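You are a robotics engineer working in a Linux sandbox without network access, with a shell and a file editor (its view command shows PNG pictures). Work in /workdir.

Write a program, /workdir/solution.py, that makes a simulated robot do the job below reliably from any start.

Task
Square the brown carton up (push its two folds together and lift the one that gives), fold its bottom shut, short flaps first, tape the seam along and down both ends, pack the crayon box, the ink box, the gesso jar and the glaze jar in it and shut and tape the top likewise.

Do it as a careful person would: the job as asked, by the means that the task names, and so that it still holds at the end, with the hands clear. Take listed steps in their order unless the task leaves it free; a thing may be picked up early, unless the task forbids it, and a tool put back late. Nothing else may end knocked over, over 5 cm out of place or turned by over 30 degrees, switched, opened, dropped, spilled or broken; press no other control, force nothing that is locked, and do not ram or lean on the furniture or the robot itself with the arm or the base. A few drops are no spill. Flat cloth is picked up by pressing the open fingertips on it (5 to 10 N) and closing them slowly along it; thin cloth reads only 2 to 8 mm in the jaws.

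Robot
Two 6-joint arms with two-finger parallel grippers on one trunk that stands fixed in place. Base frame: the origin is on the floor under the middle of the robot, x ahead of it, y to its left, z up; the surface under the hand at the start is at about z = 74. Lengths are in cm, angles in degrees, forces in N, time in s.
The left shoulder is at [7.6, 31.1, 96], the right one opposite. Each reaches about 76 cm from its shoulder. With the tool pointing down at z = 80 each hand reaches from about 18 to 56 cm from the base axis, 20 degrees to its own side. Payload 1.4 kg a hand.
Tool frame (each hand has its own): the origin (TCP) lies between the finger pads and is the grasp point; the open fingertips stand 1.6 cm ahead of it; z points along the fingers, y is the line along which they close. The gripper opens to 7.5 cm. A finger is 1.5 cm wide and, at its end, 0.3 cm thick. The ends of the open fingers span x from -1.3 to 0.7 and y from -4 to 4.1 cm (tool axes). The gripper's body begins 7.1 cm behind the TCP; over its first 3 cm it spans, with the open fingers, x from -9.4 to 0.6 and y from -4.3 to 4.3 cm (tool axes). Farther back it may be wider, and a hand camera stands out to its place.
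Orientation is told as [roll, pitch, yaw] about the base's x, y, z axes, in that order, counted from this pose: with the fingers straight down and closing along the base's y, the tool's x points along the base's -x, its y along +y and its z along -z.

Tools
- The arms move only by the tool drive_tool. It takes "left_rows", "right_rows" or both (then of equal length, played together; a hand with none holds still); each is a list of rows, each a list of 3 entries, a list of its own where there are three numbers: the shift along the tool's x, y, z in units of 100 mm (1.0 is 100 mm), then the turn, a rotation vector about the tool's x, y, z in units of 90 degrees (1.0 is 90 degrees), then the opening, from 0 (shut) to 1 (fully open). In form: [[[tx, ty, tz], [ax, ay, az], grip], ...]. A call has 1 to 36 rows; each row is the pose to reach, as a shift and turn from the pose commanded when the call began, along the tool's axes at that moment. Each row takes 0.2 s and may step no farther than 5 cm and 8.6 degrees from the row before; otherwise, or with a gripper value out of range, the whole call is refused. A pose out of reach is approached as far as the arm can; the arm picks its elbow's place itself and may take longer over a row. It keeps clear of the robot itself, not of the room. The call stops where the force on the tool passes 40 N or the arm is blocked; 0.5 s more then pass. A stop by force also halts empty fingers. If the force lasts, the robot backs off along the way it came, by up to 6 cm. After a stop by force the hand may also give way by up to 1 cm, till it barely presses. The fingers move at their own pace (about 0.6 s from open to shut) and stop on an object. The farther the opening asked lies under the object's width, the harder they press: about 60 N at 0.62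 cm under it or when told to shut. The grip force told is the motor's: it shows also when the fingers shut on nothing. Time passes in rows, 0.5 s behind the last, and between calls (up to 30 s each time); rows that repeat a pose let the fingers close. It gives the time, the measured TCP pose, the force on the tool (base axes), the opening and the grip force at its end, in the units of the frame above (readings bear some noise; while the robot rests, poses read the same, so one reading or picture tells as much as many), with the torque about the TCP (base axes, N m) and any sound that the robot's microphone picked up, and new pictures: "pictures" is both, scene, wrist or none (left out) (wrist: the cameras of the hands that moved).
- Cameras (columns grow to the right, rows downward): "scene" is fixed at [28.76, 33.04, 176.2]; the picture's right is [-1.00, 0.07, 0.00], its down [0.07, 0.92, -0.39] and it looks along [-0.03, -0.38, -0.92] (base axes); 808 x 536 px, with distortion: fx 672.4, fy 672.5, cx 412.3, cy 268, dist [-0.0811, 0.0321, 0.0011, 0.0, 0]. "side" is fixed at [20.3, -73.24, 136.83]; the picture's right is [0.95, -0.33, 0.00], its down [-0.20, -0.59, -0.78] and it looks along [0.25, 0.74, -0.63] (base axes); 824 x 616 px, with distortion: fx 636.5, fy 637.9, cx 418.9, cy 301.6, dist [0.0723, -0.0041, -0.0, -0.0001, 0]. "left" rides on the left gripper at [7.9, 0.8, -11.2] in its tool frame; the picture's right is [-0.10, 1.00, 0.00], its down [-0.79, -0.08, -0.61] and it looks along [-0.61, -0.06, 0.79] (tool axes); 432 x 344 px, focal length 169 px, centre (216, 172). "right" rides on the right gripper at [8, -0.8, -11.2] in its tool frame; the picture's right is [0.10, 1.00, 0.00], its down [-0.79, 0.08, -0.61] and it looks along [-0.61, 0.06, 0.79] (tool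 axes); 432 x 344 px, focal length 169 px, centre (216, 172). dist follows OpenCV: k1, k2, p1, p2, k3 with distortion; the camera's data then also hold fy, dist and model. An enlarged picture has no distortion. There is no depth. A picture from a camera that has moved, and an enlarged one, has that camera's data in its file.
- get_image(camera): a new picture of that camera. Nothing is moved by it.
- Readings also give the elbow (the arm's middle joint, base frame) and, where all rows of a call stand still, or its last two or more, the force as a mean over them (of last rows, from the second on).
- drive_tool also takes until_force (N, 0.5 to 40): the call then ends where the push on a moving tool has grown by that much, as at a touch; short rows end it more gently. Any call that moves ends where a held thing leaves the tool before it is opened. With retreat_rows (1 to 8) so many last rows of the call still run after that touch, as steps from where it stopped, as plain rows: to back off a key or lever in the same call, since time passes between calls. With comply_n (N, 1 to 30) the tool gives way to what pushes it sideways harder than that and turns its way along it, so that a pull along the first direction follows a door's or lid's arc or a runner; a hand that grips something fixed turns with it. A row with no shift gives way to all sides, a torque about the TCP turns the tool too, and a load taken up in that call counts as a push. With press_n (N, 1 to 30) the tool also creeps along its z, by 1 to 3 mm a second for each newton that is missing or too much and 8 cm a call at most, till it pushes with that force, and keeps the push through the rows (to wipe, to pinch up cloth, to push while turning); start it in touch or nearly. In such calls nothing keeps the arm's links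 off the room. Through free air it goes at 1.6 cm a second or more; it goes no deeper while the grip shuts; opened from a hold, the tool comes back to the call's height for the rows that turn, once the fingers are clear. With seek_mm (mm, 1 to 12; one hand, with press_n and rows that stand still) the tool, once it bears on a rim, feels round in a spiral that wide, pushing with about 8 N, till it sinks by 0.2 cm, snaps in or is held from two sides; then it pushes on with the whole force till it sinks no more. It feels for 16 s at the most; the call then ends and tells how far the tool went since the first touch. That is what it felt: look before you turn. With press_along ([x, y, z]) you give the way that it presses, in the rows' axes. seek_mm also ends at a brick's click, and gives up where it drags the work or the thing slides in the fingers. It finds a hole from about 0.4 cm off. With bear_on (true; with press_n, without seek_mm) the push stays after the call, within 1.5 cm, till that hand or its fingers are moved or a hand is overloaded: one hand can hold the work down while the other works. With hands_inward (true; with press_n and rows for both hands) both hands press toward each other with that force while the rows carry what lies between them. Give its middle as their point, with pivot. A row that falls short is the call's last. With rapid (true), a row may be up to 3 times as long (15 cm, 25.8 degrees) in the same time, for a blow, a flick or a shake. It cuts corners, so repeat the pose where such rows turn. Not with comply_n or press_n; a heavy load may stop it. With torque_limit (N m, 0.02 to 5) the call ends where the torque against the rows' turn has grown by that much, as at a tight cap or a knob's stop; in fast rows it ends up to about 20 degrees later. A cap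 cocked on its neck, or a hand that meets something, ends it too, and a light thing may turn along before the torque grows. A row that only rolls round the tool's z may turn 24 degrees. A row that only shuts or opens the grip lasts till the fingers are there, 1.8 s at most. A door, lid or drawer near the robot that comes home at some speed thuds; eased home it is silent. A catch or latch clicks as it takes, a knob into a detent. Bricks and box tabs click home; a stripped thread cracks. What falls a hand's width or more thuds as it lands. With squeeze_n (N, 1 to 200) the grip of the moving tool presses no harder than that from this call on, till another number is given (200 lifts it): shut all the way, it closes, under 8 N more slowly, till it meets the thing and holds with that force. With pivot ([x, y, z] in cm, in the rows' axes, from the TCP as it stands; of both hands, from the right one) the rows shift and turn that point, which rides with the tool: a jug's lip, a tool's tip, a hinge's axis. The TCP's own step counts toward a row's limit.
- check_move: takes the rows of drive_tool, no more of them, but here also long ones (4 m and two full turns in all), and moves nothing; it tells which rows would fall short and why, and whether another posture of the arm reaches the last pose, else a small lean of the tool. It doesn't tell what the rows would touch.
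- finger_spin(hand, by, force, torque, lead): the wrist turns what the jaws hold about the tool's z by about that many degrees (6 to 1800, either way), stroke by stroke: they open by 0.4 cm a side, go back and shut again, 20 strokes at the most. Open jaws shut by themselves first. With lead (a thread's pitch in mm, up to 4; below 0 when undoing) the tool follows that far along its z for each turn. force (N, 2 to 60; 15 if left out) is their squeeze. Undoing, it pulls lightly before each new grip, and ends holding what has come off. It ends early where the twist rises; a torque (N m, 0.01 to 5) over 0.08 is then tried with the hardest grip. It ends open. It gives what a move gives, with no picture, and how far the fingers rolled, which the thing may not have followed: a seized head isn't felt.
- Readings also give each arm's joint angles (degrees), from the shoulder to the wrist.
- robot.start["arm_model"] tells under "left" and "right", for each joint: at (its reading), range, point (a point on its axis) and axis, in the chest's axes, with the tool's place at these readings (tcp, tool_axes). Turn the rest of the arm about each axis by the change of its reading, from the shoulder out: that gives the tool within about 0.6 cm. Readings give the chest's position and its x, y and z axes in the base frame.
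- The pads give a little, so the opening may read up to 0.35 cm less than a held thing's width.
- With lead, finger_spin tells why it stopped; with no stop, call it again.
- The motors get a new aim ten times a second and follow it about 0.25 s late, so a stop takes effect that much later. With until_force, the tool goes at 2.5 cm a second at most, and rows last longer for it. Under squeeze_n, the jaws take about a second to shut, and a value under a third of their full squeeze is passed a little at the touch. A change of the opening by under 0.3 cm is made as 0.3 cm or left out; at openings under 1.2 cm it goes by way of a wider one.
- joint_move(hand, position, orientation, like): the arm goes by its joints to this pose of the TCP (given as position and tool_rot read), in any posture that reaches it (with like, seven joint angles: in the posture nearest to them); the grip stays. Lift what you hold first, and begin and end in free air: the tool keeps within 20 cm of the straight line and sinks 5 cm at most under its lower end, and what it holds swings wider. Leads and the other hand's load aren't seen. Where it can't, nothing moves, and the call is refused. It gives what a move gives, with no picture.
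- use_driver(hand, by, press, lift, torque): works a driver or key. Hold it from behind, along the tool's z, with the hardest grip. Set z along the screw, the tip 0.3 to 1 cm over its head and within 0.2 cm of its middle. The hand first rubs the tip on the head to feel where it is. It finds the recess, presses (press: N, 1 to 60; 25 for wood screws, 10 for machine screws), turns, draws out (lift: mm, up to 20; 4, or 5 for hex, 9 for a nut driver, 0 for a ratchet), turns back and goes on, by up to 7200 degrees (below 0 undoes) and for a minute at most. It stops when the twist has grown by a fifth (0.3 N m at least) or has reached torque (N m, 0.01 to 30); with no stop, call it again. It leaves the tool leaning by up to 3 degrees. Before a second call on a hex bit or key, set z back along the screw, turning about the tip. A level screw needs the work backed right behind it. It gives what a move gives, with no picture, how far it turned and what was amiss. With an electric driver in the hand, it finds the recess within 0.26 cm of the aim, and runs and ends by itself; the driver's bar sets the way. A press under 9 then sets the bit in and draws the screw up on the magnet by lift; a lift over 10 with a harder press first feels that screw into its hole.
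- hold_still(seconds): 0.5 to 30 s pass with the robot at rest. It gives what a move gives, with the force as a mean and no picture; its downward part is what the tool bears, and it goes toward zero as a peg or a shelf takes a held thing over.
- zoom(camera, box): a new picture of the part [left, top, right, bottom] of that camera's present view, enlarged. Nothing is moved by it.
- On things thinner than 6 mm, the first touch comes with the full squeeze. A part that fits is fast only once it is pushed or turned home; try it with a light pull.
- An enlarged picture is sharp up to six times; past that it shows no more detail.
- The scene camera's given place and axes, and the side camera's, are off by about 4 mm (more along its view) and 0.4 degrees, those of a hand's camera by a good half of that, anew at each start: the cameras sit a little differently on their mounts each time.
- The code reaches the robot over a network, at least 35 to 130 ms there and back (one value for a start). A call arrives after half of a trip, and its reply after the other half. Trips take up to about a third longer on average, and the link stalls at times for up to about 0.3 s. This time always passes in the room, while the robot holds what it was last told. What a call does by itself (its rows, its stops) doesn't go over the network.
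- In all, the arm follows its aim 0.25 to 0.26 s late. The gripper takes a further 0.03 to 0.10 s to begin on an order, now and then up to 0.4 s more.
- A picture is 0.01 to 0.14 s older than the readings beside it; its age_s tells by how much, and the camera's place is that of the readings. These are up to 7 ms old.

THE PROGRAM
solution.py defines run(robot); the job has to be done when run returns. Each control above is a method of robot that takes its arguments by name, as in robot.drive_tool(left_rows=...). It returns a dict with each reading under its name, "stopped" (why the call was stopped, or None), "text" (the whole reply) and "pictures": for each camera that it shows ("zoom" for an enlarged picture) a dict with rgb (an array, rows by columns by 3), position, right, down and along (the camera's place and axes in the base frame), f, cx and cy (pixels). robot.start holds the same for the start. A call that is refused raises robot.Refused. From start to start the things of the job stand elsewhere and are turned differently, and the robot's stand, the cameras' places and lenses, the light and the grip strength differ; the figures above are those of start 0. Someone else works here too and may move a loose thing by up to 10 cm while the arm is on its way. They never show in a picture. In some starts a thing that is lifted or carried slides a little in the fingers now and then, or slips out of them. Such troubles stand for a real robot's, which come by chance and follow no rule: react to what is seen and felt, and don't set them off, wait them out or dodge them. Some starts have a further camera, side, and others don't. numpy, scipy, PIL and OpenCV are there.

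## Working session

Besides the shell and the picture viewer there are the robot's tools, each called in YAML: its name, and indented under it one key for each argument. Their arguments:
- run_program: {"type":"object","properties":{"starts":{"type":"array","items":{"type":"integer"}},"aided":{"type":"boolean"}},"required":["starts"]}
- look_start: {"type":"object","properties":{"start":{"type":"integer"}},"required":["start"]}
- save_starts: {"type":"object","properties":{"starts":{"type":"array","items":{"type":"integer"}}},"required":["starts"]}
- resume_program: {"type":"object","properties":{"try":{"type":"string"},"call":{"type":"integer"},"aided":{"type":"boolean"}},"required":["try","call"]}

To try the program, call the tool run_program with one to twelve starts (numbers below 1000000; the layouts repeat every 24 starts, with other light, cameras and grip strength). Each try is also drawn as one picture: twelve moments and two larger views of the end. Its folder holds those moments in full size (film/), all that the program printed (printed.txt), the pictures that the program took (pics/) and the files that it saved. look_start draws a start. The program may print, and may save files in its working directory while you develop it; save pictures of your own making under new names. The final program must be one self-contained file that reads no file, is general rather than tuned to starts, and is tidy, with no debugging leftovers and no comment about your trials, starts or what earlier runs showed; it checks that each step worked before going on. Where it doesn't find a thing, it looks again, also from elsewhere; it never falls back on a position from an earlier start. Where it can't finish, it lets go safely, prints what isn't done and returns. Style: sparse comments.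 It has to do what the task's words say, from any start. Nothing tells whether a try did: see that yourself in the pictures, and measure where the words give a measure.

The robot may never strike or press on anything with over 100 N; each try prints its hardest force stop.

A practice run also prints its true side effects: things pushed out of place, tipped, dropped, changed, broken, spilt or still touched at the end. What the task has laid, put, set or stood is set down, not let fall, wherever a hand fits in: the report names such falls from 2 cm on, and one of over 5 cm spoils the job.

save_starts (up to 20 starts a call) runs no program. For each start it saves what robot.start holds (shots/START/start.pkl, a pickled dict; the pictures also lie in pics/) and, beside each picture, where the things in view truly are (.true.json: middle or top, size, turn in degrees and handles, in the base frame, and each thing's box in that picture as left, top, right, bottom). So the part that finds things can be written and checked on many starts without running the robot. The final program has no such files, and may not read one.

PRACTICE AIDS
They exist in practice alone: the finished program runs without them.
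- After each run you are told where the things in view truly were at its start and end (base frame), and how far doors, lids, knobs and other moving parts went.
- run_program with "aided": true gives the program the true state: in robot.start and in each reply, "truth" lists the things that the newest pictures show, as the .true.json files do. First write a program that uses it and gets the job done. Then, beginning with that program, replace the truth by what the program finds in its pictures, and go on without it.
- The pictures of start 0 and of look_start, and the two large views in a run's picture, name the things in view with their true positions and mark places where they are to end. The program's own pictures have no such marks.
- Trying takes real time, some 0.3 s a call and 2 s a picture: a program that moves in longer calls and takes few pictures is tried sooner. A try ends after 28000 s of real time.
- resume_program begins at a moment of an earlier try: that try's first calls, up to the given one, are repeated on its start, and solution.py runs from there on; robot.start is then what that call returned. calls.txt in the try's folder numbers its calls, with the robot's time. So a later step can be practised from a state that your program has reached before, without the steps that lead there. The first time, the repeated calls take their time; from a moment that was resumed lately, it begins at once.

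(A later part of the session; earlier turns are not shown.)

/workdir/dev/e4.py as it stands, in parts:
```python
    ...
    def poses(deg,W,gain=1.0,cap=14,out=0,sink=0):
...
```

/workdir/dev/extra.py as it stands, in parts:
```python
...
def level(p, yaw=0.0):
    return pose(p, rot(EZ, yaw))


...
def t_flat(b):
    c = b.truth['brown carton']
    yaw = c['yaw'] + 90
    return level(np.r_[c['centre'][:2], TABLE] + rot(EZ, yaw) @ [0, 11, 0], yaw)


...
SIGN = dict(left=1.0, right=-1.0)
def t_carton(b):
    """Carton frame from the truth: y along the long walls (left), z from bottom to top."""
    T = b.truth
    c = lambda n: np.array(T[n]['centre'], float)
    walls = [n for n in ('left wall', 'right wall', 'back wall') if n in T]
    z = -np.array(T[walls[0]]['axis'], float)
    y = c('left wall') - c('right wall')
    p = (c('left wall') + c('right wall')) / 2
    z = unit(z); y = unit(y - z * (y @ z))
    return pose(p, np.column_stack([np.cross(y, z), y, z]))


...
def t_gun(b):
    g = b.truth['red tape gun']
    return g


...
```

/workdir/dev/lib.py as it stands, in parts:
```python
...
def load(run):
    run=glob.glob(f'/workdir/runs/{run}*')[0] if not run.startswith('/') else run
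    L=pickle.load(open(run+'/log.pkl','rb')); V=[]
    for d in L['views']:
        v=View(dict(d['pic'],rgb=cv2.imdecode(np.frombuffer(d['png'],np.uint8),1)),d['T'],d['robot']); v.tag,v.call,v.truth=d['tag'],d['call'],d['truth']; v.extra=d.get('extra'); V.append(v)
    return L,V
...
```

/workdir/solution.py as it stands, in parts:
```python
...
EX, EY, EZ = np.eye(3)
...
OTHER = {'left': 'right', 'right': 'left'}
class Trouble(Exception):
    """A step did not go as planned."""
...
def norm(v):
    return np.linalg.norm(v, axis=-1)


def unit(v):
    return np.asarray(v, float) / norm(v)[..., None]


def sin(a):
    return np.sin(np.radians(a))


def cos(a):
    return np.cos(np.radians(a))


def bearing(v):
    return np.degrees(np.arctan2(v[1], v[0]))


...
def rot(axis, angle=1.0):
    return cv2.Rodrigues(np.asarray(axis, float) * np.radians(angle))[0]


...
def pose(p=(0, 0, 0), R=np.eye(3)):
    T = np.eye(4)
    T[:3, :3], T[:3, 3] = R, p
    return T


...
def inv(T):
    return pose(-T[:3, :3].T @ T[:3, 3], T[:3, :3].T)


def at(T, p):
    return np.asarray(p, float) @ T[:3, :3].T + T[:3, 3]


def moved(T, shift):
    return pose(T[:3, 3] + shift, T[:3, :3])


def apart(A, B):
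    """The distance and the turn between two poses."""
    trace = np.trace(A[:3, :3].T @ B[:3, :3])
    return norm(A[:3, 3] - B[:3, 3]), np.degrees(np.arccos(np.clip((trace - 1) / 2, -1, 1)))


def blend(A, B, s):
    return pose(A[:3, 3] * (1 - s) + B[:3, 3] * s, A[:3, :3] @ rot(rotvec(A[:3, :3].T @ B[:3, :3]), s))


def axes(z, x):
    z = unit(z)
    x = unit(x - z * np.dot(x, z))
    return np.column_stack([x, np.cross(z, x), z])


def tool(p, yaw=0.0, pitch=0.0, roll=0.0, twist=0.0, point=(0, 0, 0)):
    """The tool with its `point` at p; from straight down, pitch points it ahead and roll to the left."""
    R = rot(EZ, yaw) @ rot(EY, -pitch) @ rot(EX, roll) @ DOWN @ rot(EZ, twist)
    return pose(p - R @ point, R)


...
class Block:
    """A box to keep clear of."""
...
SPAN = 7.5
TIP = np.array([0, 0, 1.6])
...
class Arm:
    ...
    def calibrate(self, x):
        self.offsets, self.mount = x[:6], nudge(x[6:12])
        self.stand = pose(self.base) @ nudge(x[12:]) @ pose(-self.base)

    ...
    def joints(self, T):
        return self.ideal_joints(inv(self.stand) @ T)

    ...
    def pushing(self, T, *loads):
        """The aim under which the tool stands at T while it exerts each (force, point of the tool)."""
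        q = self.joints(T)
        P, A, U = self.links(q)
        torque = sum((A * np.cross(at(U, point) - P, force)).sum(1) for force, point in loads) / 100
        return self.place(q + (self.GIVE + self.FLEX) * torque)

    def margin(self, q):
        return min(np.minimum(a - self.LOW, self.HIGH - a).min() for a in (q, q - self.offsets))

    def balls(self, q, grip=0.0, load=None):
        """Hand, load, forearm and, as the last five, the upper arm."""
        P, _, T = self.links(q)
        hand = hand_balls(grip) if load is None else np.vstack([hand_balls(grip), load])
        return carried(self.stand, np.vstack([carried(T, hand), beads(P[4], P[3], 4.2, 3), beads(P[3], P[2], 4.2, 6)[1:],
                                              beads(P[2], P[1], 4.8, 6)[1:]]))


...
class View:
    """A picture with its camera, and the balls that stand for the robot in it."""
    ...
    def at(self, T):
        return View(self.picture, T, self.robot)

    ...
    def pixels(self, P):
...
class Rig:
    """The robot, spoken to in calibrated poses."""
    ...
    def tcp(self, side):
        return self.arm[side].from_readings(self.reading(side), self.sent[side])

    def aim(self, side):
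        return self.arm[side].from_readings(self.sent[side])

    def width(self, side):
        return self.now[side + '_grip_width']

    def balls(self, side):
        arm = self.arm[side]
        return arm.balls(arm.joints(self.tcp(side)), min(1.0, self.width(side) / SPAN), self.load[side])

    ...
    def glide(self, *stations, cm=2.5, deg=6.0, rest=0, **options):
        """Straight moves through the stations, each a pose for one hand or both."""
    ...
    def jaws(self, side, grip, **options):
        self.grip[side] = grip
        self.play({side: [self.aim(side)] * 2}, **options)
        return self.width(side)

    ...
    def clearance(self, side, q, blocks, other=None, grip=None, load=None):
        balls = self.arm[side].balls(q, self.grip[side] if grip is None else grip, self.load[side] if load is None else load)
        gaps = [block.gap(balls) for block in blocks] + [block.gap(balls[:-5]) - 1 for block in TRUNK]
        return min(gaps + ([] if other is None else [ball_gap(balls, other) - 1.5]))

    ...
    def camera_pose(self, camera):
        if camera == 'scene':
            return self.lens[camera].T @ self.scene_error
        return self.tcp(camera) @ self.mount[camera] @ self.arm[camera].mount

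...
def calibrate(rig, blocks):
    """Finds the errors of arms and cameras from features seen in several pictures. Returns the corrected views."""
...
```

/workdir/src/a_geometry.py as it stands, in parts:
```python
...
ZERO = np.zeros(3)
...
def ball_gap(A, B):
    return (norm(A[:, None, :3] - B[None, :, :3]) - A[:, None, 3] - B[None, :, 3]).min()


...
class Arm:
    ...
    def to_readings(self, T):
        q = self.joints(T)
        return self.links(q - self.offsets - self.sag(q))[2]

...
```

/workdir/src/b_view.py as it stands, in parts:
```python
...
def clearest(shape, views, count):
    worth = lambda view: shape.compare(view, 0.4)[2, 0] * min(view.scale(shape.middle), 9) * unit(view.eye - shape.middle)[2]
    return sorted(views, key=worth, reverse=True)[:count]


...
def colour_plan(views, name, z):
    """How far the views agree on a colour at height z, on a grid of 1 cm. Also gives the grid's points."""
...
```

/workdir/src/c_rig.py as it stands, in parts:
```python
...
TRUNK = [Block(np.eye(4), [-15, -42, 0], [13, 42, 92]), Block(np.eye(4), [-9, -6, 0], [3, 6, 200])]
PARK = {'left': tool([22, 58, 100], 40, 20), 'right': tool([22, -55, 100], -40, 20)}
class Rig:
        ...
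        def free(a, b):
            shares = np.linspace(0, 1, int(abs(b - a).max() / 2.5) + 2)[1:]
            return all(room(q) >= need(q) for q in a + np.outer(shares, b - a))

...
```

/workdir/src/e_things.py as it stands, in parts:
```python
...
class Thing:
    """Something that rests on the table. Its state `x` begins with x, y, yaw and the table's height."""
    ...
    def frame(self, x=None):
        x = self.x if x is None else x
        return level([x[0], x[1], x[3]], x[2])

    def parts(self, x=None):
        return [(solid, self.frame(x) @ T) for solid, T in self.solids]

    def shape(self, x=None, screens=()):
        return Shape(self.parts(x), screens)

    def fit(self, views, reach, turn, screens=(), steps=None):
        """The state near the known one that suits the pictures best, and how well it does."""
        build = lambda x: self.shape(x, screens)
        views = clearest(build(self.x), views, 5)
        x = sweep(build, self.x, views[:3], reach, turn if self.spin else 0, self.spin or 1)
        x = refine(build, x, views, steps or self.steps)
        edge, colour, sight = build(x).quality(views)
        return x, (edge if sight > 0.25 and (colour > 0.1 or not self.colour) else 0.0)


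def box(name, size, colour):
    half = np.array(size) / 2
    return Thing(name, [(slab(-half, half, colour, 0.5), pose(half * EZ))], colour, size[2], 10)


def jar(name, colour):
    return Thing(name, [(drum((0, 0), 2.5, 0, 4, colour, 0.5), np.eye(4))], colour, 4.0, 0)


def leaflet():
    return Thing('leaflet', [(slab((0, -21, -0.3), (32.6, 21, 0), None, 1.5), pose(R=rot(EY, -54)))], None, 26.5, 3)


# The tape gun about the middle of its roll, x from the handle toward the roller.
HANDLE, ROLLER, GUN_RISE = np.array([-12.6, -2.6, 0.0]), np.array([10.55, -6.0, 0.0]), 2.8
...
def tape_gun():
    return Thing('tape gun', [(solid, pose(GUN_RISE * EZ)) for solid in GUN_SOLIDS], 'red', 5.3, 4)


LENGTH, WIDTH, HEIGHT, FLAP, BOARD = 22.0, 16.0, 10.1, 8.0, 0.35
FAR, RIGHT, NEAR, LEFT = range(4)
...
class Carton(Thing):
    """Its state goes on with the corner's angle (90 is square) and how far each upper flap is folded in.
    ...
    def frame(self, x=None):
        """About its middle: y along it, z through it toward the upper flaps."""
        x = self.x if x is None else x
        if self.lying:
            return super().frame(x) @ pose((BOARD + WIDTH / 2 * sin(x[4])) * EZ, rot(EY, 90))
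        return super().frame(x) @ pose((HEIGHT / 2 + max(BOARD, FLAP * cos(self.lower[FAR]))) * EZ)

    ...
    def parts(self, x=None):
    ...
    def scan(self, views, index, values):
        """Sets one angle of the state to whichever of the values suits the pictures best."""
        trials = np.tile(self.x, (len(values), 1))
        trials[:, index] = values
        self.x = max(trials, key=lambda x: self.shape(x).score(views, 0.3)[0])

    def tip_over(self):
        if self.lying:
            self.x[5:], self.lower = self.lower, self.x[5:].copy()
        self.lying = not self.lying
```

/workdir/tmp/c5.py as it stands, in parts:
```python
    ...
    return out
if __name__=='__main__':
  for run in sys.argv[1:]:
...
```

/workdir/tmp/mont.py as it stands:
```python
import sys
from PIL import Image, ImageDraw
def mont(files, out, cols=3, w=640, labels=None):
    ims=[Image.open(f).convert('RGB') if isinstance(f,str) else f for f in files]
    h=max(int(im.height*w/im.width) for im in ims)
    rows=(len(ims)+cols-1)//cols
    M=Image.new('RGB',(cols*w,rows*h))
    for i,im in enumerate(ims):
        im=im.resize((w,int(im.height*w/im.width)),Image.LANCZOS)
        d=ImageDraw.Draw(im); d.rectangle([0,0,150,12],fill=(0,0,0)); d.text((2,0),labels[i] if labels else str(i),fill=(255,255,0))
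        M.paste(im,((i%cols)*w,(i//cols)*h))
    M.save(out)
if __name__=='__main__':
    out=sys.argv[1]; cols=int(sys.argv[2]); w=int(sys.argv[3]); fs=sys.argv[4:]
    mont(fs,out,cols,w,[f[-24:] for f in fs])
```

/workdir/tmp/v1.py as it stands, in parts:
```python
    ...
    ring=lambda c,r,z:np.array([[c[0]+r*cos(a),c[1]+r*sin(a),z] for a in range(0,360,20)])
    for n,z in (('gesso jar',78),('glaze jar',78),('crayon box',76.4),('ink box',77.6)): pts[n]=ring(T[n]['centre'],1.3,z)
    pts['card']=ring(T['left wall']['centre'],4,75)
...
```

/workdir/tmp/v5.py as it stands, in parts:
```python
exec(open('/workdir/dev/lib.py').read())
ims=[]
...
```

```bash
cd /workdir; python3 - <<'E'
s=open('/workdir/src/e_things.py').read()
s=s.replace("(32.6, 21, 0), None, 1.5), pose(R=rot(EY, -54)))], None, 26.5, 3)","(30.2, 21, 0), None, 1.5), pose(R=rot(EY, -60)))], None, 26.2, 3)")
open('/workdir/src/e_things.py','w').write(s)
E
cat > src/f_bench.py <<'E'


# ---------------------------------------------------------------- the bench: what is where

UNSEEN = [Block(np.eye(4), [15, -100, 0], [150, 100, 80]), Block(pose([53, 0, 74], rot(EY, 30)), [0, -60, 0], [20, 25, 34])]
FOUND = 0.3


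def choose(options, merit, enough, what):
    """The first option that is good enough, else the best one."""
    best = (-np.inf, None)
    for option in options:
        best = max(best, (merit(option), option), key=lambda entry: entry[0])
        if best[0] >= enough:
            break
    if best[0] < -1:
        raise Trouble(f'there is no room or reach to {what}')
    return best[1]


class Bench:
    def __init__(self, robot):
        self.rig = Rig(robot)
        self.carton, self.gun, self.leaflet = Carton(), tape_gun(), leaflet()
        self.loose = [box('crayon box', (10.5, 5.0, 2.4), 'blue'), box('ink box', (9.5, 4.5, 3.6), 'red'),
                      jar('gesso jar', 'white'), jar('glaze jar', 'yellow')]
        self.table, self.mat, self.front = 74.0, None, None

    def survey(self):
        views = calibrate(self.rig, UNSEEN)
        votes, grid = colour_plan(views, 'mat', self.table)
        cells = np.argwhere(ndimage.binary_opening(votes > 0.6))[:, ::-1].astype(np.int32)
        if len(cells) < 300:
            raise Trouble('the mat is not to be seen')
        self.mat = cv2.fillConvexPoly(np.zeros(votes.shape, np.uint8), cv2.convexHull(cells), 1) > 0
        self.front = grid[self.mat][:, 0].min()
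        things = [self.carton, self.gun, *self.loose]
        for thing in things:
            self.discover(thing, views)
        self.table = np.median([thing.fit(views, 0, 0, steps=[*thing.steps[:3], 1])[0][3] for thing in things[1:]]) + 0.05
        self.leaflet.x[:2] = self.front + 31, grid[self.mat][:, 1].mean()
        for thing in things + [self.leaflet]:
            thing.x[3] = self.table
        self.leaflet.x, quality = self.leaflet.fit(views, 12, 15)
        if quality < FOUND:
            self.see(self.leaflet)
        self.gun_home = self.gun.x.copy()

    def discover(self, thing, views):
        """Seeks a thing all over the table, by its colour first."""
        middle = np.array([self.front + 16, -15, self.table])
        for attempt in range(3):
            votes, grid = colour_plan(views, thing.colour, self.table + thing.top)
            votes = ndimage.uniform_filter(votes * (0.4 + self.mat), (24, 30) if thing is self.carton else 5)
            fits = []
            for _ in range(4):
                thing.x[:4] = *grid.reshape(-1, 2)[votes.argmax()], 0, self.table
                votes[norm(grid - thing.x[:2]) < 7] = 0
                fits.append(thing.fit(views, *((7, 60) if thing is self.carton else (3.5, 180))))
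                thing.x, quality = max(fits, key=lambda entry: entry[1])
                if quality > 1.5 * FOUND:
                    break
            if quality > FOUND:
                return
            views = views + self.look_round(middle + [0, 25 * (-1) ** attempt, 0], 45, 30 * attempt)
        raise Trouble(f'the {thing.name} is not to be seen')

    def blocks(self, carton=True):
        """What a travelling hand keeps clear of: the table with all that is low, the leaflet and the carton."""
        if not self.leaflet.x[3]:
            return UNSEEN
        K = self.carton.frame()
        outline = at(inv(K), self.carton.shape().edges)
        blocks = [Block(np.eye(4), [self.front - 3, -100, 0], [150, 100, self.table + 5]), self.board()]
        return blocks + [Block(K, outline.min(0), outline.max(0))] * carton

    def board(self):
        return Block(self.leaflet.frame() @ pose(R=rot(EY, 30)), [0, -21, 0], [25, 21, 30.2])

    def neighbours(self, *others):
        """What a working hand keeps clear of."""
        return [self.board()] + [thing.shape() for thing in [self.gun, self.carton, *self.loose] if thing not in others]

    def merit(self, side, poses, blocks, grip=0.0, other=None, load=None):
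        """The least room, in cm, that these poses leave to the blocks and to the joints' ends."""
        arm = self.rig.arm[side]
        return min(min(arm.margin(q) / 3 - 1, self.rig.clearance(side, q, blocks, other, grip, load)) for q in map(arm.joints, poses))

    def travel(self, side, T):
        self.rig.travel(side, T, self.blocks())

    def watch(self, side, target, swerve=0):
        """Takes a hand to where its camera sees the target."""
        rig, blocks, other = self.rig, self.blocks(), self.rig.balls(OTHER[side])
        home = bearing(rig.arm[side].base - target) - SIGN[side] * (20 - swerve)
        options = [tool(target + [r * cos(home + turn), r * sin(home + turn), up], home + turn + 180 + 15 * SIGN[side], pitch)
                   for turn in (0, 20, -20, 45, -45, 75, -75) for r in (26, 20, 32) for up in (12, 18) for pitch in (5, 25)]
        self.travel(side, choose(options, lambda T: self.merit(side, [T], blocks, rig.grip[side], other), 3, 'look'))

    def look(self, target, radius):
        """Pictures from each camera that has the target before it."""
        rig, views = self.rig, []
        for camera, lens in rig.lens.items():
            view = lens.at(rig.camera_pose(camera))
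            if (abs(view.pixels(target) / view.size - 0.5) < 0.5).all() and (camera == 'scene' or norm(view.eye - target) < 60):
                views.append(rig.view(camera, target, radius))
        return views or [rig.view('scene')]

    def look_round(self, target, radius, swerve=0):
        for side in SIGN:
            if self.rig.load[side] is None and norm(self.rig.arm[side].base - target) < 78:
                self.watch(side, target, swerve)
        return self.look(target, radius)

    def see(self, thing, reach=11, views=None):
        """Finds a thing near where it was, if need be from elsewhere. Returns the pictures that showed it."""
        middle = thing.shape().middle
        radius = reach + norm(thing.shape().edges - middle).max() * 0.8
        screens = [] if thing is self.carton else self.carton.parts()
        views = views or self.look(middle, radius)
        for swerve in (0, 40, -30, None):
            x, quality = thing.fit(views, reach, 20 if swerve == 0 else 60, screens)
            if quality > FOUND:
                thing.x = x
                return views
            if swerve is not None:
                views = self.look_round(middle, radius + 10, swerve)
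        if not thing.colour:
            raise Trouble(f'the {thing.name} is not to be seen')
        self.discover(thing, views + [self.rig.view('scene')])
        return views

    def hover(self, thing, poses):
        """Takes hands to their poses(), which depend on where the thing is, until it is seen to have stayed there."""
        for _ in range(4):
            before, aims = thing.frame(), poses()
            for side, T in aims.items():
                self.travel(side, T)
            self.see(thing)
            shift, turn = apart(before, thing.frame())
            if shift < 2 and turn < 10 and all(apart(self.rig.aim(side), T)[0] < 1 for side, T in aims.items()):
                return
        raise Trouble(f'the {thing.name} does not stay in its place')

    def inspect(self, flaps=(), corner=False):
        """Looks the carton over, with the hands out of the way, and measures the angles named."""
        carton = self.carton
        views = self.look_round(carton.shape().middle, 28)
        for _ in range(2):
            carton.x = carton.fit(views, 9, 21)[0]
            if corner:
                carton.scan(views, 4, np.arange(2, 110, 4))
            for flap in flaps:
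                carton.scan(views, 5 + flap, np.arange(-110, 100, 4))
        self.see(carton, 2, views)
        return views

    def spot(self, yaw, depth):
        """A place for the squared carton, near the arms, that leaves room all round. `depth` is its extent from front to back."""
        others = np.vstack([thing.shape().edges for thing in [self.gun, self.leaflet, *self.loose]])
        others = others[others[:, 2] < self.table + 5.5]
        half = np.array([depth, LENGTH + 1]) / 2

        def worth(p):
            beyond = abs(at(inv(level([*p, 0], yaw)), others)[:, :2]) - half
            room = (norm(np.maximum(beyond, 0)) + np.minimum(beyond.max(1), 0)).min()
            near = p[0] - half @ [cos(yaw), sin(yaw) / 2] - self.front
            return 4 * min(room, 2) + min(room, 7) + 2 * min(near + 3, 0) - 0.4 * norm(p - np.array([41, -12]))

        return np.array([*max(product(np.arange(36.0, 54), np.arange(-28.0, -4)), key=worth), yaw])

    def withdraw(self):
        """Opens the jaws a little and backs empty hands away from what they may touch."""
        rig = self.rig
        for side in SIGN:
            T = rig.tcp(side)
            if rig.load[side] is None and rig.clearance(side, rig.arm[side].joints(T), self.blocks()) < 1:
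                rig.jaws(side, min(1.0, max(rig.grip[side], rig.width(side) / SPAN + 0.15)))
                options = [moved(T, 3 * unit(rise * EZ - T[:3, 2])) for rise in (0.3, 1, 0)]
                rig.glide({side: T}, {side: max(options, key=lambda T: self.merit(side, [T], []))}, cm=1.5)
E
cat > src/g_fold.py <<'E'


# ---------------------------------------------------------------- squaring, turning and folding

# The corner of the shut fingertips that leads when a hand leans outward.
LEAD = {side: np.array([0.6, -0.3 * sign, 1.6]) for side, sign in SIGN.items()}
SHORT = {'left': LEFT, 'right': RIGHT}


class Folder(Bench):
    def push(self, side, T, force, point):
        return self.rig.arm[side].pushing(T, (force, point))

    def square(self):
        """Squeezes the two folds together, follows the right one up and bends it well past square."""
        rig, carton = self.rig, self.carton
        first, error = carton.x[4], dict.fromkeys(SIGN, 0.0)
        left_fold = lambda: level(np.r_[carton.x[:2], self.table], carton.x[2]) @ pose((LENGTH + WIDTH * cos(first)) / 2 * EY)

        def fold(side, corner):
            if side == 'left':
                return np.array([0, np.interp(corner, [10, 90], [0, 0.3]), np.interp(corner, [70, 105], [0.42, 0.55])])
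            wall = WIDTH - np.interp(corner, [20, 60], [0, 0.4])
            return np.array([0, -LENGTH - wall * cos(corner), BOARD + wall * sin(corner)])

        def finger(side, W, corner, out, up, stance):
            along, lean = stance[0], stance[1] + np.interp(corner, [70, 105], [0, 42 - stance[1]]) * (side == 'left')
            p = fold(side, corner) + [along, SIGN[side] * out, up + error[side]]
            return W @ pose(p, rot(EX, -SIGN[side] * lean)) @ tool(ZERO, pitch=stance[2], point=LEAD[side])

        def choose_stance():
            blocks = self.neighbours(carton)
            room = lambda stance: min(self.merit(side, [finger(side, left_fold(), first, 1, 0, stance)], blocks) for side in SIGN)
            return choose([(along, lean, pitch) for lean in (28, 22, 16) for pitch in (23, 35) for along in (0, -2, 2, -4, 4)],
                          room, 0.5, 'take the folds')

        def squeezing(W, corner, most=14.0):
            diagonal = fold('left', corner) - fold('right', corner)
            moment = min(12 + corner, 70)
            force = min(most, moment * norm(diagonal) / (LENGTH * WIDTH * sin(corner))) * unit(diagonal)
            if corner > 100:
                way = unit(unit(diagonal) + np.interp(corner, [100, 125], [0, 1]) * (np.array([0, 0.3, -1]) - unit(diagonal)))
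                force = way * moment / WIDTH / (way @ [0, sin(corner), cos(corner)])
            forces = {'left': -force[1] * EY, 'right': force}
            return {side: self.push(side, finger(side, W, corner, 0, 0, stance), W[:3, :3] @ forces[side], LEAD[side]) for side in SIGN}

        def tips(W):
            return {side: at(inv(W) @ rig.tcp(side), LEAD[side]) - error[side] * EZ for side in SIGN}

        def check(W, corner):
            gap = norm(tips(W)['left'] - tips(W)['right']) - norm(fold('left', corner) - fold('right', corner))
            if gap < -1.6:
                raise Trouble('a fingertip slipped off its fold')

        rig.grip = dict.fromkeys(SIGN, 0.0)
        self.hover(carton, lambda: {side: finger(side, left_fold(), first, 1, 9, choose_stance()) for side in SIGN})
        W, stance = left_fold(), choose_stance()
        beside = lambda out, up: {side: finger(side, W, first, out, up, stance) for side in SIGN}
        rig.glide(beside(1, 3), beside(1, 0.8), cm=1.5)
        low = [side for side in SIGN if fold(side, first)[2] < 2]
        sunk = {side: finger(side, W, first, 1, -fold(side, first)[2], stance) for side in low}
        rig.glide({side: self.push(side, sunk[side], -4 * EZ, LEAD[side]) for side in low}, cm=0.4, rest=1)
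        error.update({side: tips(W)[side][2] - 0.28 for side in low})
        rig.glide(beside(1, 0), beside(-0.8, 0), cm=0.3, rest=1)
        W = W @ pose(EY * np.mean([tips(W)[side][1] - fold(side, first)[1] for side in SIGN]))
        rig.glide(squeezing(W, first, 4), squeezing(W, first, 10), cm=0.4, rest=1)
        half = max(first, 45)
        corners = [a for a in (3, 4, 5, 6, 7, 8.5, 10, 13, 16, 20) if a > first]
        if corners:
            rig.glide(*[squeezing(W, a, min(14, 10 + a)) for a in corners], cm=0.8, rest=1)
            check(W, 20)
        rig.glide(*[squeezing(W, a) for a in np.linspace(max(first, 20), half, 10)], cm=1, rest=1)
        check(W, half)
        x, y, _ = self.spot(0, 2 * FLAP + HEIGHT)
        goal = level([x, min(y, W[1, 3] - LENGTH / 2 - 3) + LENGTH / 2, self.table])
        carton.x[:5] = x, goal[1, 3] - LENGTH / 2, 0, self.table, 88
        rig.glide(*[squeezing(moved(blend(W, goal, s), 0.6 * EZ), half) for s in np.linspace(0, 1, 8)], cm=1, deg=3)
        rig.glide(*[squeezing(goal, a) for a in np.linspace(half, 105, 24)], cm=1, rest=1)
        rig.glide(*[{'left': finger('left', goal, 105, out, up, stance)} for out, up in ((0.5, 0.3), (5, 5), (10, 9))], cm=1.5)
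        rig.glide(*[{'right': squeezing(goal, a)['right']} for a in np.linspace(105, 135, 14)], cm=1, rest=5)
        back = [blend(finger('right', goal, a, 0, 0, stance), squeezing(goal, a)['right'], (a - 85) / 75) for a in np.linspace(135, 85, 16)]
        rig.glide(*[{'right': T} for T in back + [finger('right', goal, 75, 2, 2, stance)]], cm=1.2)

    def turn(self, goal, tipping):
        """Takes the carton between two fingertips to the goal (x, y, yaw), if told so tipping it away from the robot."""
        rig, carton = self.rig, self.carton
        outline = at(inv(carton.frame()), carton.shape().edges)
        balance = (cos(carton.x[5:]).mean() - cos(carton.lower).mean()) * 1.25 * EZ
        hold = balance if not tipping else balance - 4.2 * carton.frame()[:3, :3].T @ rot(EZ, carton.x[2]) @ EX

        def hand(side, stance, s, out, lift, force=0.0):
            (pitch, last_pitch), lean, swing = stance
            x, y, yaw = carton.x[:3] + s * (goal - carton.x[:3])
            R = rot(EZ, yaw) @ rot(EY, 90 * s * tipping) @ rot(EZ, -carton.x[2]) @ carton.frame()[:3, :3]
            K, sign = pose([x, y, self.table - (outline @ R[2]).min() + lift], R), SIGN[side]
            T = tool(at(K, hold + sign * (LENGTH / 2 + BOARD + out) * EY), yaw + swing, pitch + s * (last_pitch - pitch), -sign * lean,
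                     sign * 12, LEAD[side])
            return self.push(side, T, -sign * force * R[:, 1], LEAD[side])

        def stance(side):
            pitches = [(62, -5), (62, 5), (55, 5), (70, 15), (62, 20)] if tipping else [(p, q) for p in (30, 45, 15, 60) for q in (p, p + 25, p - 25)]
            blocks = self.neighbours(carton)
            room = lambda stance: self.merit(side, [hand(side, stance, s, out, 0) for s, out in ((0, 3), (0.5, 0), (1, 3))], blocks)
            return choose(product(pitches, (40, 33, 48), [0]), room, 0.7, 'take the carton')

        rig.grip = dict.fromkeys(SIGN, 0.0)
        self.hover(carton, lambda: {side: hand(side, stance(side), 0, 4, 5) for side in SIGN})
        stances = {side: stance(side) for side in SIGN}
        hands = lambda *where: {side: hand(side, stances[side], *where) for side in SIGN}
        rig.glide(hands(0, 2.5, 0), cm=1.5)
        rig.glide(hands(0, 0, 0), hands(0, 0, 0, 7), cm=0.6, rest=1)
        if abs(norm(np.subtract(*[at(rig.tcp(side), LEAD[side]) for side in SIGN])) - LENGTH) > 2.2:
            raise Trouble('the fingertips missed the carton')
        way = [hands(s, 0, min(0.7, 7 * s), 7) for s in np.linspace(0, 1, 17)[1:]]
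        end = [hands(1, 0, -0.2, 7), hands(1, 0, 0), hands(1, 3, 0), hands(1, 5, 3)]
        carton.x[:3] = goal
        if tipping:
            carton.tip_over()
        rig.glide(*way, cm=1.2, deg=4)
        rig.glide(*end[:2], cm=0.5)
        rig.glide(*end[2:], cm=1)

    def short_flap_finger(self, side, angle, off, force=0.0):
        """A fingertip on the outside of a short flap, or for a negative `off` on its inside."""
        sign, rim = SIGN[side], self.carton.rim()
        along, normal = np.array([0, -sign * sin(angle), cos(angle)]), np.array([0, sign * cos(angle), sin(angle)])
        point = TIP + 0.6 * max(sin(angle), 0) * EX
        p = [1, sign * LENGTH / 2, -BOARD] + 6.3 * along + (BOARD + off) * normal
        T = rim @ tool(p, 0, 30, -sign * np.interp(angle, [-40, 0, 135], [45, 30, 15]), point=point)
        return self.push(side, T, -force * rim[:3, :3] @ normal, point)

    def fold_short_flaps(self):
        rig, carton = self.rig, self.carton
        first = min(carton.x[5 + flap] for flap in SHORT.values())
        first = first if first > -25 else first - 35
        fingers = lambda *where: {side: self.short_flap_finger(side, *where) for side in SIGN}
        rig.grip = dict.fromkeys(SIGN, 0.0)
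        self.hover(carton, lambda: fingers(first, 4))
        rig.glide(*[fingers(a, 0, np.clip(0.04 * (a - first), 0, 3)) for a in np.linspace(first, 122, int((122 - first) / 8) + 2)], cm=1.2, rest=8)
        rig.glide(*[fingers(a, 0) for a in (110, 90, 70, 50)], fingers(40, 4), cm=1.5)
        carton.x[[5 + flap for flap in SHORT.values()]] = 70

    def flap_pinch(self, rim, flap, angle, out=0.0):
        """The left hand round the left end of a long flap."""
        sign = 1 if flap == FAR else -1
        F = rim @ pose([sign * (WIDTH - BOARD) / 2, 0, 0], rot(EY, -sign * angle))
        return F @ pose([0, 9 + out, 5.5], rot(EX, 20 if flap == FAR else 10) @ axes(-EY, -EZ)) @ pose(-TIP)

    def fold_long_flap(self, flap, goal=None):
        """Bends a long flap in over the short ones; with a goal (x, y, yaw), then draws the carton there by it."""
        rig, carton = self.rig, self.carton
        first = carton.x[5 + flap]
        pinch = lambda angle, out=0.0: {'left': self.flap_pinch(carton.rim(), flap, angle, out)}
        holder = lambda z: {'right': carton.rim() @ tool([0.1 - 0.2 * z, 0, z], 0, 15, point=TIP + 0.6 * EX)}
        holding = max(carton.x[5 + FAR], carton.x[5 + NEAR]) < 25
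        rig.grip = {'left': 0.5, 'right': 1.0}
        self.hover(carton, lambda: {**pinch(first, 6), **(holder(11) if holding else {})})
        rig.glide(pinch(first), cm=1.5)
        if not 0.05 < rig.jaws('left', 0.0, squeeze_n=40) < 0.9:
            raise Trouble('the fingers missed the flap')
        if holding:
            rig.glide(holder(4), cm=2)
            rig.glide(holder(-1.2), cm=0.7)
            rig.glide(*map(pinch, np.linspace(first, 47, 8)), cm=0.7)
            rig.glide(holder(10), cm=2)
        rig.glide(*map(pinch, np.linspace(47 if holding else first, 78, 8)), cm=0.7, rest=12)
        rig.glide(*map(pinch, np.linspace(78, 42, 6)), cm=0.8)
        carton.x[5 + flap] = 42
        if goal is not None:
            stations, start = [], carton.x[:3].copy()
            for s in np.linspace(0, 1, 9):
                carton.x[:3] = start + s * (goal - start)
                stations.append(pinch(42))
            rig.glide(*stations, cm=1.2, deg=3, rest=1)
        rig.jaws('left', 0.3)
        rig.glide(pinch(42, 6), cm=1.5)
E
cat > src/k_job.py <<'E'


# ---------------------------------------------------------------- the job

class Job(Folder):
    def achieve(self, act, done, tries=3):
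        """Repeats an action until a look shows that it has worked."""
        for _ in range(tries):
            try:
                act()
            except Trouble as trouble:
                print(f'Trying again: {trouble}.')
                self.withdraw()
            if done():
                return
        raise Trouble('it did not work in several tries')

    def square_up(self):
        def done():
            self.inspect(corner=True)
            return abs(self.carton.x[4] - 90) < 7
        self.achieve(self.square, done)

    def tip(self):
        carton = self.carton
        depth = WIDTH + 1 if carton.lying else 2 * FLAP + HEIGHT

        def done():
            self.inspect()
            return True
        self.achieve(lambda: self.turn(self.spot(0, depth), True), done)

    def short_flaps(self):
        def done():
            self.inspect(SHORT.values())
            return min(self.carton.x[5 + flap] for flap in SHORT.values()) > 50
        self.achieve(self.fold_short_flaps, done)

    def near_flap(self):
        def done():
            self.inspect([NEAR, FAR])
            return self.carton.x[5 + NEAR] > 30
        self.achieve(lambda: self.fold_long_flap(NEAR), done)

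    def far_flap(self):
        def done():
            self.inspect([NEAR, FAR])
            return self.carton.x[5 + FAR] > 30
        self.achieve(lambda: self.fold_long_flap(FAR, self.spot(45, WIDTH + 1)), done)


STEPS = [('find the things', Job.survey), ('square the carton up', Job.square_up), ('turn its bottom up', Job.tip),
         ('fold the short bottom flaps', Job.short_flaps), ('fold the near bottom flap', Job.near_flap), ('fold the far bottom flap', Job.far_flap)]
E
cat > dev/tail.py <<'E'


# ================= development harness =================
import pickle, base64, zlib, time as _time, traceback
np.set_printoptions(suppress=True, precision=2, linewidth=200)


class Recorder:
    def __init__(self, robot, base):
        self.robot, self.count, self.Refused, self.start = robot, base, robot.Refused, robot.start
        self.truth, self.log, self.views, self.marks, self.notes = {}, [], [], {}, []
        self.time = 0
        self.take(robot.start, 'start', {})

    def take(self, r, name, kw):
        for t in r.get('truth', []):
            self.truth[t['name'].replace('brown carton ', '')] = dict(t, call=self.count)
        self.time = r.get('time', self.time)
        self.log.append(dict({k: v for k, v in r.items() if k not in ('pictures', 'truth')}, call=self.count, name=name))

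    def __getattr__(self, name):
        def call(**kw):
            r = getattr(self.robot, name)(**kw)
            self.count += 1
            self.take(r, name, kw)
            if r.get('stopped'):
                say('STOP', r['stopped'][:140])
            if 'thud' in str(r.get('heard', '')):
                say('THUD')
            return r
        return call


def keep(view, tag, extra=None):
    pic = {k: v for k, v in view.picture.items() if k != 'rgb'}
    REC.views.append(dict(pic=pic, png=cv2.imencode('.jpg', view.rgb, [1, 97])[1].tobytes(), T=view.T, robot=view.robot, tag=tag, call=REC.count, truth=dict(REC.truth), extra=extra))


def say(*a):
    REC.notes.append(' '.join(map(str, [f'#{REC.count} t{REC.time:.0f}', *[('%.2f' % x if isinstance(x, float) else x) for x in a]])))


def freeze(o, memo):
    if isinstance(o, Recorder): return ('$robot',)
    if isinstance(o, View): return ('$view', {k: v for k, v in o.picture.items() if k != 'rgb'}, o.rgb.shape)
    if isinstance(o, (Bench, Rig, Arm, Thing)):
        if id(o) in memo: return ('$ref', memo[id(o)])
        memo[id(o)] = len(memo)
        return ('$obj', type(o).__name__, memo[id(o)], {k: freeze(v, memo) for k, v in o.__dict__.items() if k not in ('solids',)})
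    if isinstance(o, dict): return {k: freeze(v, memo) for k, v in o.items() if k not in ('pictures', 'truth')}
    if isinstance(o, list): return [freeze(v, memo) for v in o]
    return o


def thaw(o, memo, fresh):
    if isinstance(o, tuple) and o and isinstance(o[0], str) and o[0][0] == '$':
        if o[0] == '$robot': return REC
        if o[0] == '$view': return View(dict(o[1], rgb=np.zeros(o[2], np.uint8)))
        if o[0] == '$ref': return memo[o[1]]
        cls = Job if o[1] == 'Job' else globals()[o[1]]
        obj = memo[o[2]] = cls.__new__(cls)
        if 'name' in o[3]: obj.__dict__.update(fresh[o[3]['name']].__dict__)
        obj.__dict__.update({k: thaw(v, memo, fresh) for k, v in o[3].items() if not ('name' in o[3] and k in ('steps',))})
        return obj
    if isinstance(o, dict): return {k: thaw(v, memo, fresh) for k, v in o.items()}
    if isinstance(o, list): return [thaw(v, memo, fresh) for v in o]
    return o


def true_state(thing):
    T = REC.truth
    if thing.name == 'carton':
        out = []
        if 'left wall' in T and 'right wall' in T:
            a, b = (np.array(T[n]['centre']) for n in ('left wall', 'right wall'))
            out += ['true', (a + b) / 2, 'axis', np.array(T['left wall']['axis']), 'age', REC.count - min(T['left wall']['call'], T['right wall']['call'])]
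        if 'left wall' in T: out += ['corner', T['left wall']['now']]
        if 'brown carton' in T: out += ['yaw', T['brown carton']['yaw'], 'tilt', T['brown carton']['tilt']]
        out += [{n.replace(' flap', ''): int(t['now']) for n, t in T.items() if 'flap' in n and abs(t['now']) > 3}]
        return out
    t = T.get({'tape gun': 'red tape gun'}.get(thing.name, thing.name))
    if not t: return []
    if thing.name == 'tape gun': return ['handle', at(thing.frame(), HANDLE)[:2], 'true', np.array(t['handles'][0]), t['yaw'], t.get('tilt')]
    return ['true', np.array(t['centre']), t['yaw'], t.get('tilt')]


def instrument():
    fit, see, view, inspect = Thing.fit, Bench.see, Rig.view, Bench.inspect

    def fit2(self, *a, **k):
        x, q = fit(self, *a, **k); self.last_quality = q
        if q < FOUND: say('  poor fit', self.name, x, q)
        return x, q

    def see2(self, thing, *a, **k):
        views = see(self, thing, *a, **k)
        say('  see', thing.name, thing.x, 'q', float(thing.last_quality), len(views), *true_state(thing))
        REC.marks.setdefault('seen', []).append((REC.count, thing.name, thing.x.copy(), getattr(thing, 'lying', None), np.array(getattr(thing, 'lower', 0)), [v.call for v in views if hasattr(v, 'call')]))
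        return views

    def view2(self, camera, *a, **k):
        v = view(self, camera, *a, **k); v.call = REC.count
        if REC.keeping: keep(v, camera)
        return v
    Thing.fit, Bench.see, Rig.view = fit2, see2, view2
    globals()['print'] = lambda *a: say('PRINT', *a)


def run(robot):
    global REC
    import builtins
    REC = Recorder(robot, BASE)
    instrument()
    if STATE:
        fresh = [Carton(), tape_gun(), leaflet(), box('crayon box', (10.5, 5.0, 2.4), 'blue'), box('ink box', (9.5, 4.5, 3.6), 'red'), jar('gesso jar', 'white'), jar('glaze jar', 'yellow')]
        job = thaw(pickle.loads(zlib.decompress(base64.b64decode(STATE))), {}, {t.name: t for t in fresh})
    else:
        job = Job(REC)
    t0 = _time.time()
    try:
        for k in range(FIRST, min(LAST + 1, len(STEPS))):
            REC.marks[k] = (REC.count, zlib.compress(pickle.dumps(freeze(job, {}))))
            REC.keeping = k > 0
            say('==', k, STEPS[k][0])
            STEPS[k][1](job)
            if k == 0: say('table', job.table, 'front', job.front, 'leaflet', job.leaflet.x, *[(t.name[:4], t.x[:3].round(1).tolist()) for t in [job.carton, job.gun] + job.loose])
        REC.marks[k + 1] = (REC.count, zlib.compress(pickle.dumps(freeze(job, {}))))
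        if 'extra' in globals(): extra(job)
        builtins.print('ok', REC.count, int(REC.time), int(_time.time() - t0))
    except Exception as e:
        say(traceback.format_exc()[-900:]); builtins.print('FAILED', k, repr(e))
    finally:
        pickle.dump(dict(log=REC.log, views=REC.views, marks=REC.marks), open('log.pkl', 'wb'))
        open('notes.txt', 'w').write('\n'.join(REC.notes) + '\n')
E
cat > dev/mk2.py <<'E'
"""mk2.py LAST [RUN FIRST] [extra.py]"""
import sys,glob,pickle,base64
a=[x for x in sys.argv[1:] if not x.endswith('.py')]; ex=[x for x in sys.argv[1:] if x.endswith('.py')]
src=''.join(open(f).read() for f in sorted(glob.glob('/workdir/src/*.py')))+open('/workdir/dev/tail.py').read()+''.join('\n\n'+open(f).read() for f in ex)
last=int(a[0]); first=base=0; state=''
if len(a)>1:
    run=glob.glob(f'/workdir/runs/{a[1]}*')[0]; first=int(a[2])
    base,blob=pickle.load(open(run+'/log.pkl','rb'))['marks'][first]; state=base64.b64encode(blob).decode()
    print('resume',run.split('/')[-1],'call',base)
open('/workdir/solution.py','w').write(src+f'\nFIRST, LAST, BASE, STATE = {first}, {last}, {base}, {state!r}\n')
compile(open('/workdir/solution.py').read(),'solution.py','exec')
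E
python3 dev/mk2.py 5
```

```text
(no output)
```

```bash
cd /workdir; cat > tmp/cache1.py <<'E'
exec(open('/workdir/dev/lib.py').read())
out={}
for k in range(24,36):
    L,V=load(f'043_start{k}')
    calibrate=lambda rig,blocks:V
    class R: start=pickle.load(open('/workdir/shots/0/start.pkl','rb'))
    j=Job(R); t0=time.time(); j.survey(); T=V[-1].truth
    out[k%24]=dict(table=j.table,front=j.front,x={t.name:t.x for t in [j.carton,j.gun,j.leaflet]+j.loose})
    print(k,'%.1fs'%(time.time()-t0),round(j.table,2),j.front,j.leaflet.x[:3],[ (t.x[:2]-T[t.name]['centre'][:2]).round(1).tolist() for t in j.loose],j.spot(0,26.1),j.spot(0,17),j.spot(45,17))
pickle.dump(out,open('/workdir/tmp/layouts.pkl','wb'))
E
python3 tmp/cache1.py
cat > dev/dry.py <<'E'
"""Kinematic dry run: dry.py LAST layouts..."""
exec(open('/workdir/dev/lib.py').read())
import traceback
START=pickle.load(open('/workdir/shots/0/start.pkl','rb')); LAY=pickle.load(open('/workdir/tmp/layouts.pkl','rb'))
class Fake:
    class Refused(Exception): pass
    start=START
    def __init__(self): self.rows=0; self.calls=0
def dry_job(k):
    f=Fake(); j=Job(f); rig=j.rig; j.worst={}; j.stage=0; j.trace=[]
    j.table,j.front=LAY[k]['table'],LAY[k]['front']
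    for t in [j.carton,j.gun,j.leaflet]+j.loose: t.x=LAY[k]['x'][t.name].copy()
    j.gun_home=j.gun.x.copy()
    rig.sent={s:rig.arm[s].to_readings(PARK[s]) for s in SIGN}; rig.free=dict(PARK); rig.grip=dict.fromkeys(SIGN,0.0)
    rig.tcp=lambda s:rig.free[s]; rig.fake_width={}
    rig.width=lambda s:max(rig.grip[s]*SPAN,rig.fake_width.get(s,0.3))
    rig.wait=lambda s:None
    def note(key,v,info=''):
        key=(j.stage,key)
        if key not in j.worst or v<j.worst[key][0]: j.worst[key]=(v,info)
    def play(paths,**o):
        n=max(map(len,paths.values())); f.rows+=n+3; f.calls+=1
        who=[fr.name for fr in traceback.extract_stack()[-5:-1]]
        for i in range(n):
            for s,p in paths.items():
                T=p[min(i,len(p)-1)]; R=rig.arm[s].to_readings(T); d,a=apart(rig.sent[s],R)
                if d>5 or a>8.6: note('STEP',-max(d/5,a/8.6),who)
                rig.sent[s]=R; rig.free[s]=T; q=rig.arm[s].joints(T); note('margin '+s[0],rig.arm[s].margin(q),q.round().tolist())
            if i%2==0 or i==n-1:
                B={s:rig.balls(s) for s in SIGN}; note('arms',ball_gap(B['left'],B['right']),who[-2:])
                for s in paths:
                    note('leaflet',j.board().gap(B[s])); note('trunk',min(b.gap(B[s][:-5]) for b in TRUNK)); note('table',(B[s][6:,2]-B[s][6:,3])[np.arange(len(B[s])-6)!=1].min()-j.table)
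                    for t in j.loose+([j.gun] if rig.load['right'] is None else []): note(t.name[:4],j.shapes(t).gap(B[s]),who[-2:])
        j.trace.append((j.stage,dict(rig.free),dict(rig.grip),j.carton.x.copy()))
    cache={}
    def shapes(t):
        key=(t.name,tuple(t.x))
        if key not in cache: cache[key]=t.shape()
        return cache[key]
    j.shapes=shapes
    rig.play=play; j.see=lambda *a,**k:[]; j.look=lambda *a,**k:[]
    j.inspect=lambda *a,**k:j.look_round(j.carton.shape().middle,28)
    j.fake=f
    # no softness here: the aim is the pose
    for s in SIGN: rig.arm[s].pushing=lambda T,*l:T
    return j
def report(j,limits={'margin l':6,'margin r':6,'arms':1.5,'table':0.3}):
    for (st,key),(v,info) in j.worst.items():
        if v<limits.get(key,0.3): print('    stage',st,key,'%.1f'%v,info)
if __name__=='__main__':
    last=int(sys.argv[1])
    for k in map(int,sys.argv[2:] or LAY):
        j=dry_job(k); t0=time.time()
        if os.path.exists('/workdir/dev/dry_patch.py'): exec(open('/workdir/dev/dry_patch.py').read())
        try:
            for j.stage in range(1,min(last+1,len(STEPS))): STEPS[j.stage][1](j)
        except Trouble as e: print('  TROUBLE',j.stage,e)
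        print(k,'calls',j.fake.calls,'time %.0f'%(j.fake.rows*0.2),'cpu %.0f'%(time.time()-t0),j.carton.x[:3]); report(j)
E
python3 dev/dry.py 5
```

```text
24 12.4s 73.85 23.0 [ 53.5  -16.56   0.3 ] [[-1.0, 0.0], [-1.1, -0.1], [-1.0, -0.1], [-1.0, -0.1]] [ 36. -12.   0.] [ 38. -12.   0.] [ 36. -13.  45.]
25 11.8s 73.85 33.0 [ 64.1  -16.46   0.  ] [[-0.4, 0.0], [-0.5, 0.0], [-0.4, 0.1], [-0.4, 0.2]] [ 43. -13.   0.] [ 41. -13.   0.] [ 41. -15.  45.]
26 12.0s 73.65 38.0 [ 68.65 -17.19  -0.45] [[-0.8, -0.1], [-0.9, -0.2], [-0.7, -0.1], [-0.7, -0.1]] [ 48. -14.   0.] [ 44. -14.   0.] [ 45. -15.  45.]
27 13.0s 73.85 33.0 [ 63.75 -11.63  -0.3 ] [[-0.6, 0.0], [-0.6, -0.2], [-0.5, 0.2], [-0.5, 0.1]] [ 43. -12.   0.] [ 41. -12.   0.] [ 41. -12.  45.]
28 14.2s 73.75 38.0 [ 69.05 -11.84  -0.45] [[-0.3, -0.4], [-0.5, -0.5], [-0.1, -0.2], [-0.2, -0.3]] [ 48. -12.   0.] [ 44. -12.   0.] [ 45. -12.  45.]Traceback (most recent call last):
  File "/workdir/src/c_rig.py", line 52, in play
    self.now = self.robot.drive_tool(pictures='none', **rows, **options)
               ^^^^^^^^^^^^^^^^^^^^^
AttributeError: type object 'R' has no attribute 'drive_tool'

During handling of the above exception, another exception occurred:

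Traceback (most recent call last):
  File "/workdir/tmp/cache1.py", line 7, in <module>
    j=Job(R); t0=time.time(); j.survey(); T=V[-1].truth
                              ~~~~~~~~^^
  File "/workdir/src/f_bench.py", line 39, in survey
    self.discover(thing, views)
    ~~~~~~~~~~~~~^^^^^^^^^^^^^^
  File "/workdir/src/f_bench.py", line 65, in discover
    views = views + self.look_round(middle + [0, 25 * (-1) ** attempt, 0], 45, 30 * attempt)
                    ~~~~~~~~~~~~~~~^^^^^^^^^^^^^^^^^^^^^^^^^^^^^^^^^^^^^^^^^^^^^^^^^^^^^^^^^
  File "/workdir/src/f_bench.py", line 112, in look_round
    self.watch(side, target, swerve)
    ~~~~~~~~~~^^^^^^^^^^^^^^^^^^^^^^
  File "/workdir/src/f_bench.py", line 98, in watch
    self.travel(side, choose(options, lambda T: self.merit(side, [T], blocks, rig.grip[side], other), 3, 'look'))
    ~~~~~~~~~~~^^^^^^^^^^^^^^^^^^^^^^^^^^^^^^^^^^^^^^^^^^^^^^^^^^^^^^^^^^^^^^^^^^^^^^^^^^^^^^^^^^^^^^^^^^^^^^^^^^
  File "/workdir/src/f_bench.py", line 90, in travel
    self.rig.travel(side, T, self.blocks())
    ~~~~~~~~~~~~~~~^^^^^^^^^^^^^^^^^^^^^^^^
  File "/workdir/src/c_rig.py", line 130, in travel
    self.play({side: path[1:] + path[-1:]})
    ~~~~~~~~~^^^^^^^^^^^^^^^^^^^^^^^^^^^^^^
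  File "/workdir/src/c_rig.py", line 53, in play
    except self.robot.Refused as refusal:
           ^^^^^^^^^^^^^^^^^^
AttributeError: type object 'R' has no attribute 'Refused'
Traceback (most recent call last):
  File "/workdir/dev/dry.py", line 4, in <module>
    START=pickle.load(open('/workdir/shots/0/start.pkl','rb')); LAY=pickle.load(open('/workdir/tmp/layouts.pkl','rb'))
                                                                                ~~~~^^^^^^^^^^^^^^^^^^^^^^^^^^^^^^^^^
FileNotFoundError: [Errno 2] No such file or directory: '/workdir/tmp/layouts.pkl'
```

```bash
cd /workdir; sed -i 's/2 \* min(near + 3, 0)/2 * min(near, 0)/' src/f_bench.py; cat > tmp/v6.py <<'E'
exec(open('/workdir/dev/lib.py').read())
fit=Thing.fit
def fit2(self,views,*a,**k):
    x,q=fit(self,views,*a,**k); vs=clearest(self.shape(x),views,5); print('  ',self.name,x[:4],'%.2f'%q,np.array(self.shape(x).quality(vs))); return x,q
Thing.fit=fit2
L,V=load('043_start29'); print({n:t['centre'] for n,t in V[-1].truth.items() if 'jar' in n or 'box' in n})
calibrate=lambda rig,blocks:V
class R: start=pickle.load(open('/workdir/shots/0/start.pkl','rb'))
j=Job(R)
try: j.survey()
except Exception as e: print(e)
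E
python3 tmp/v6.py
```

```text
{'crayon box': [39.3, 12.2, 75.2], 'ink box': [53.3, 8.0, 75.8], 'gesso jar': [31.4, 13.4, 76.0], 'glaze jar': [49.9, 17.7, 76.0]}
   carton [ 43.35 -20.95  -4.65  74.  ] 0.66 [0.67 0.67 1.77]
   tape gun [ 48.25 -48.4   -1.6   74.  ] 0.69 [0.69 0.54 2.96]
   crayon box [38.65 12.25 96.   74.  ] 0.74 [0.74 0.38 3.52]
   ink box [  49.7  -50.4 -174.    74. ] 0.17 [0.19 0.29 3.75]
   ink box [ 37.25 -51.05 -17.5   74.  ] 0.15 [0.15 0.37 3.74]
   ink box [  34.35  -50.15 -182.     74.  ] 0.20 [0.2  0.55 3.74]
   ink box [52.55  7.95 84.   74.  ] 0.00 [ 0.73 -0.05  3.65]
type object 'R' has no attribute 'Refused'
```

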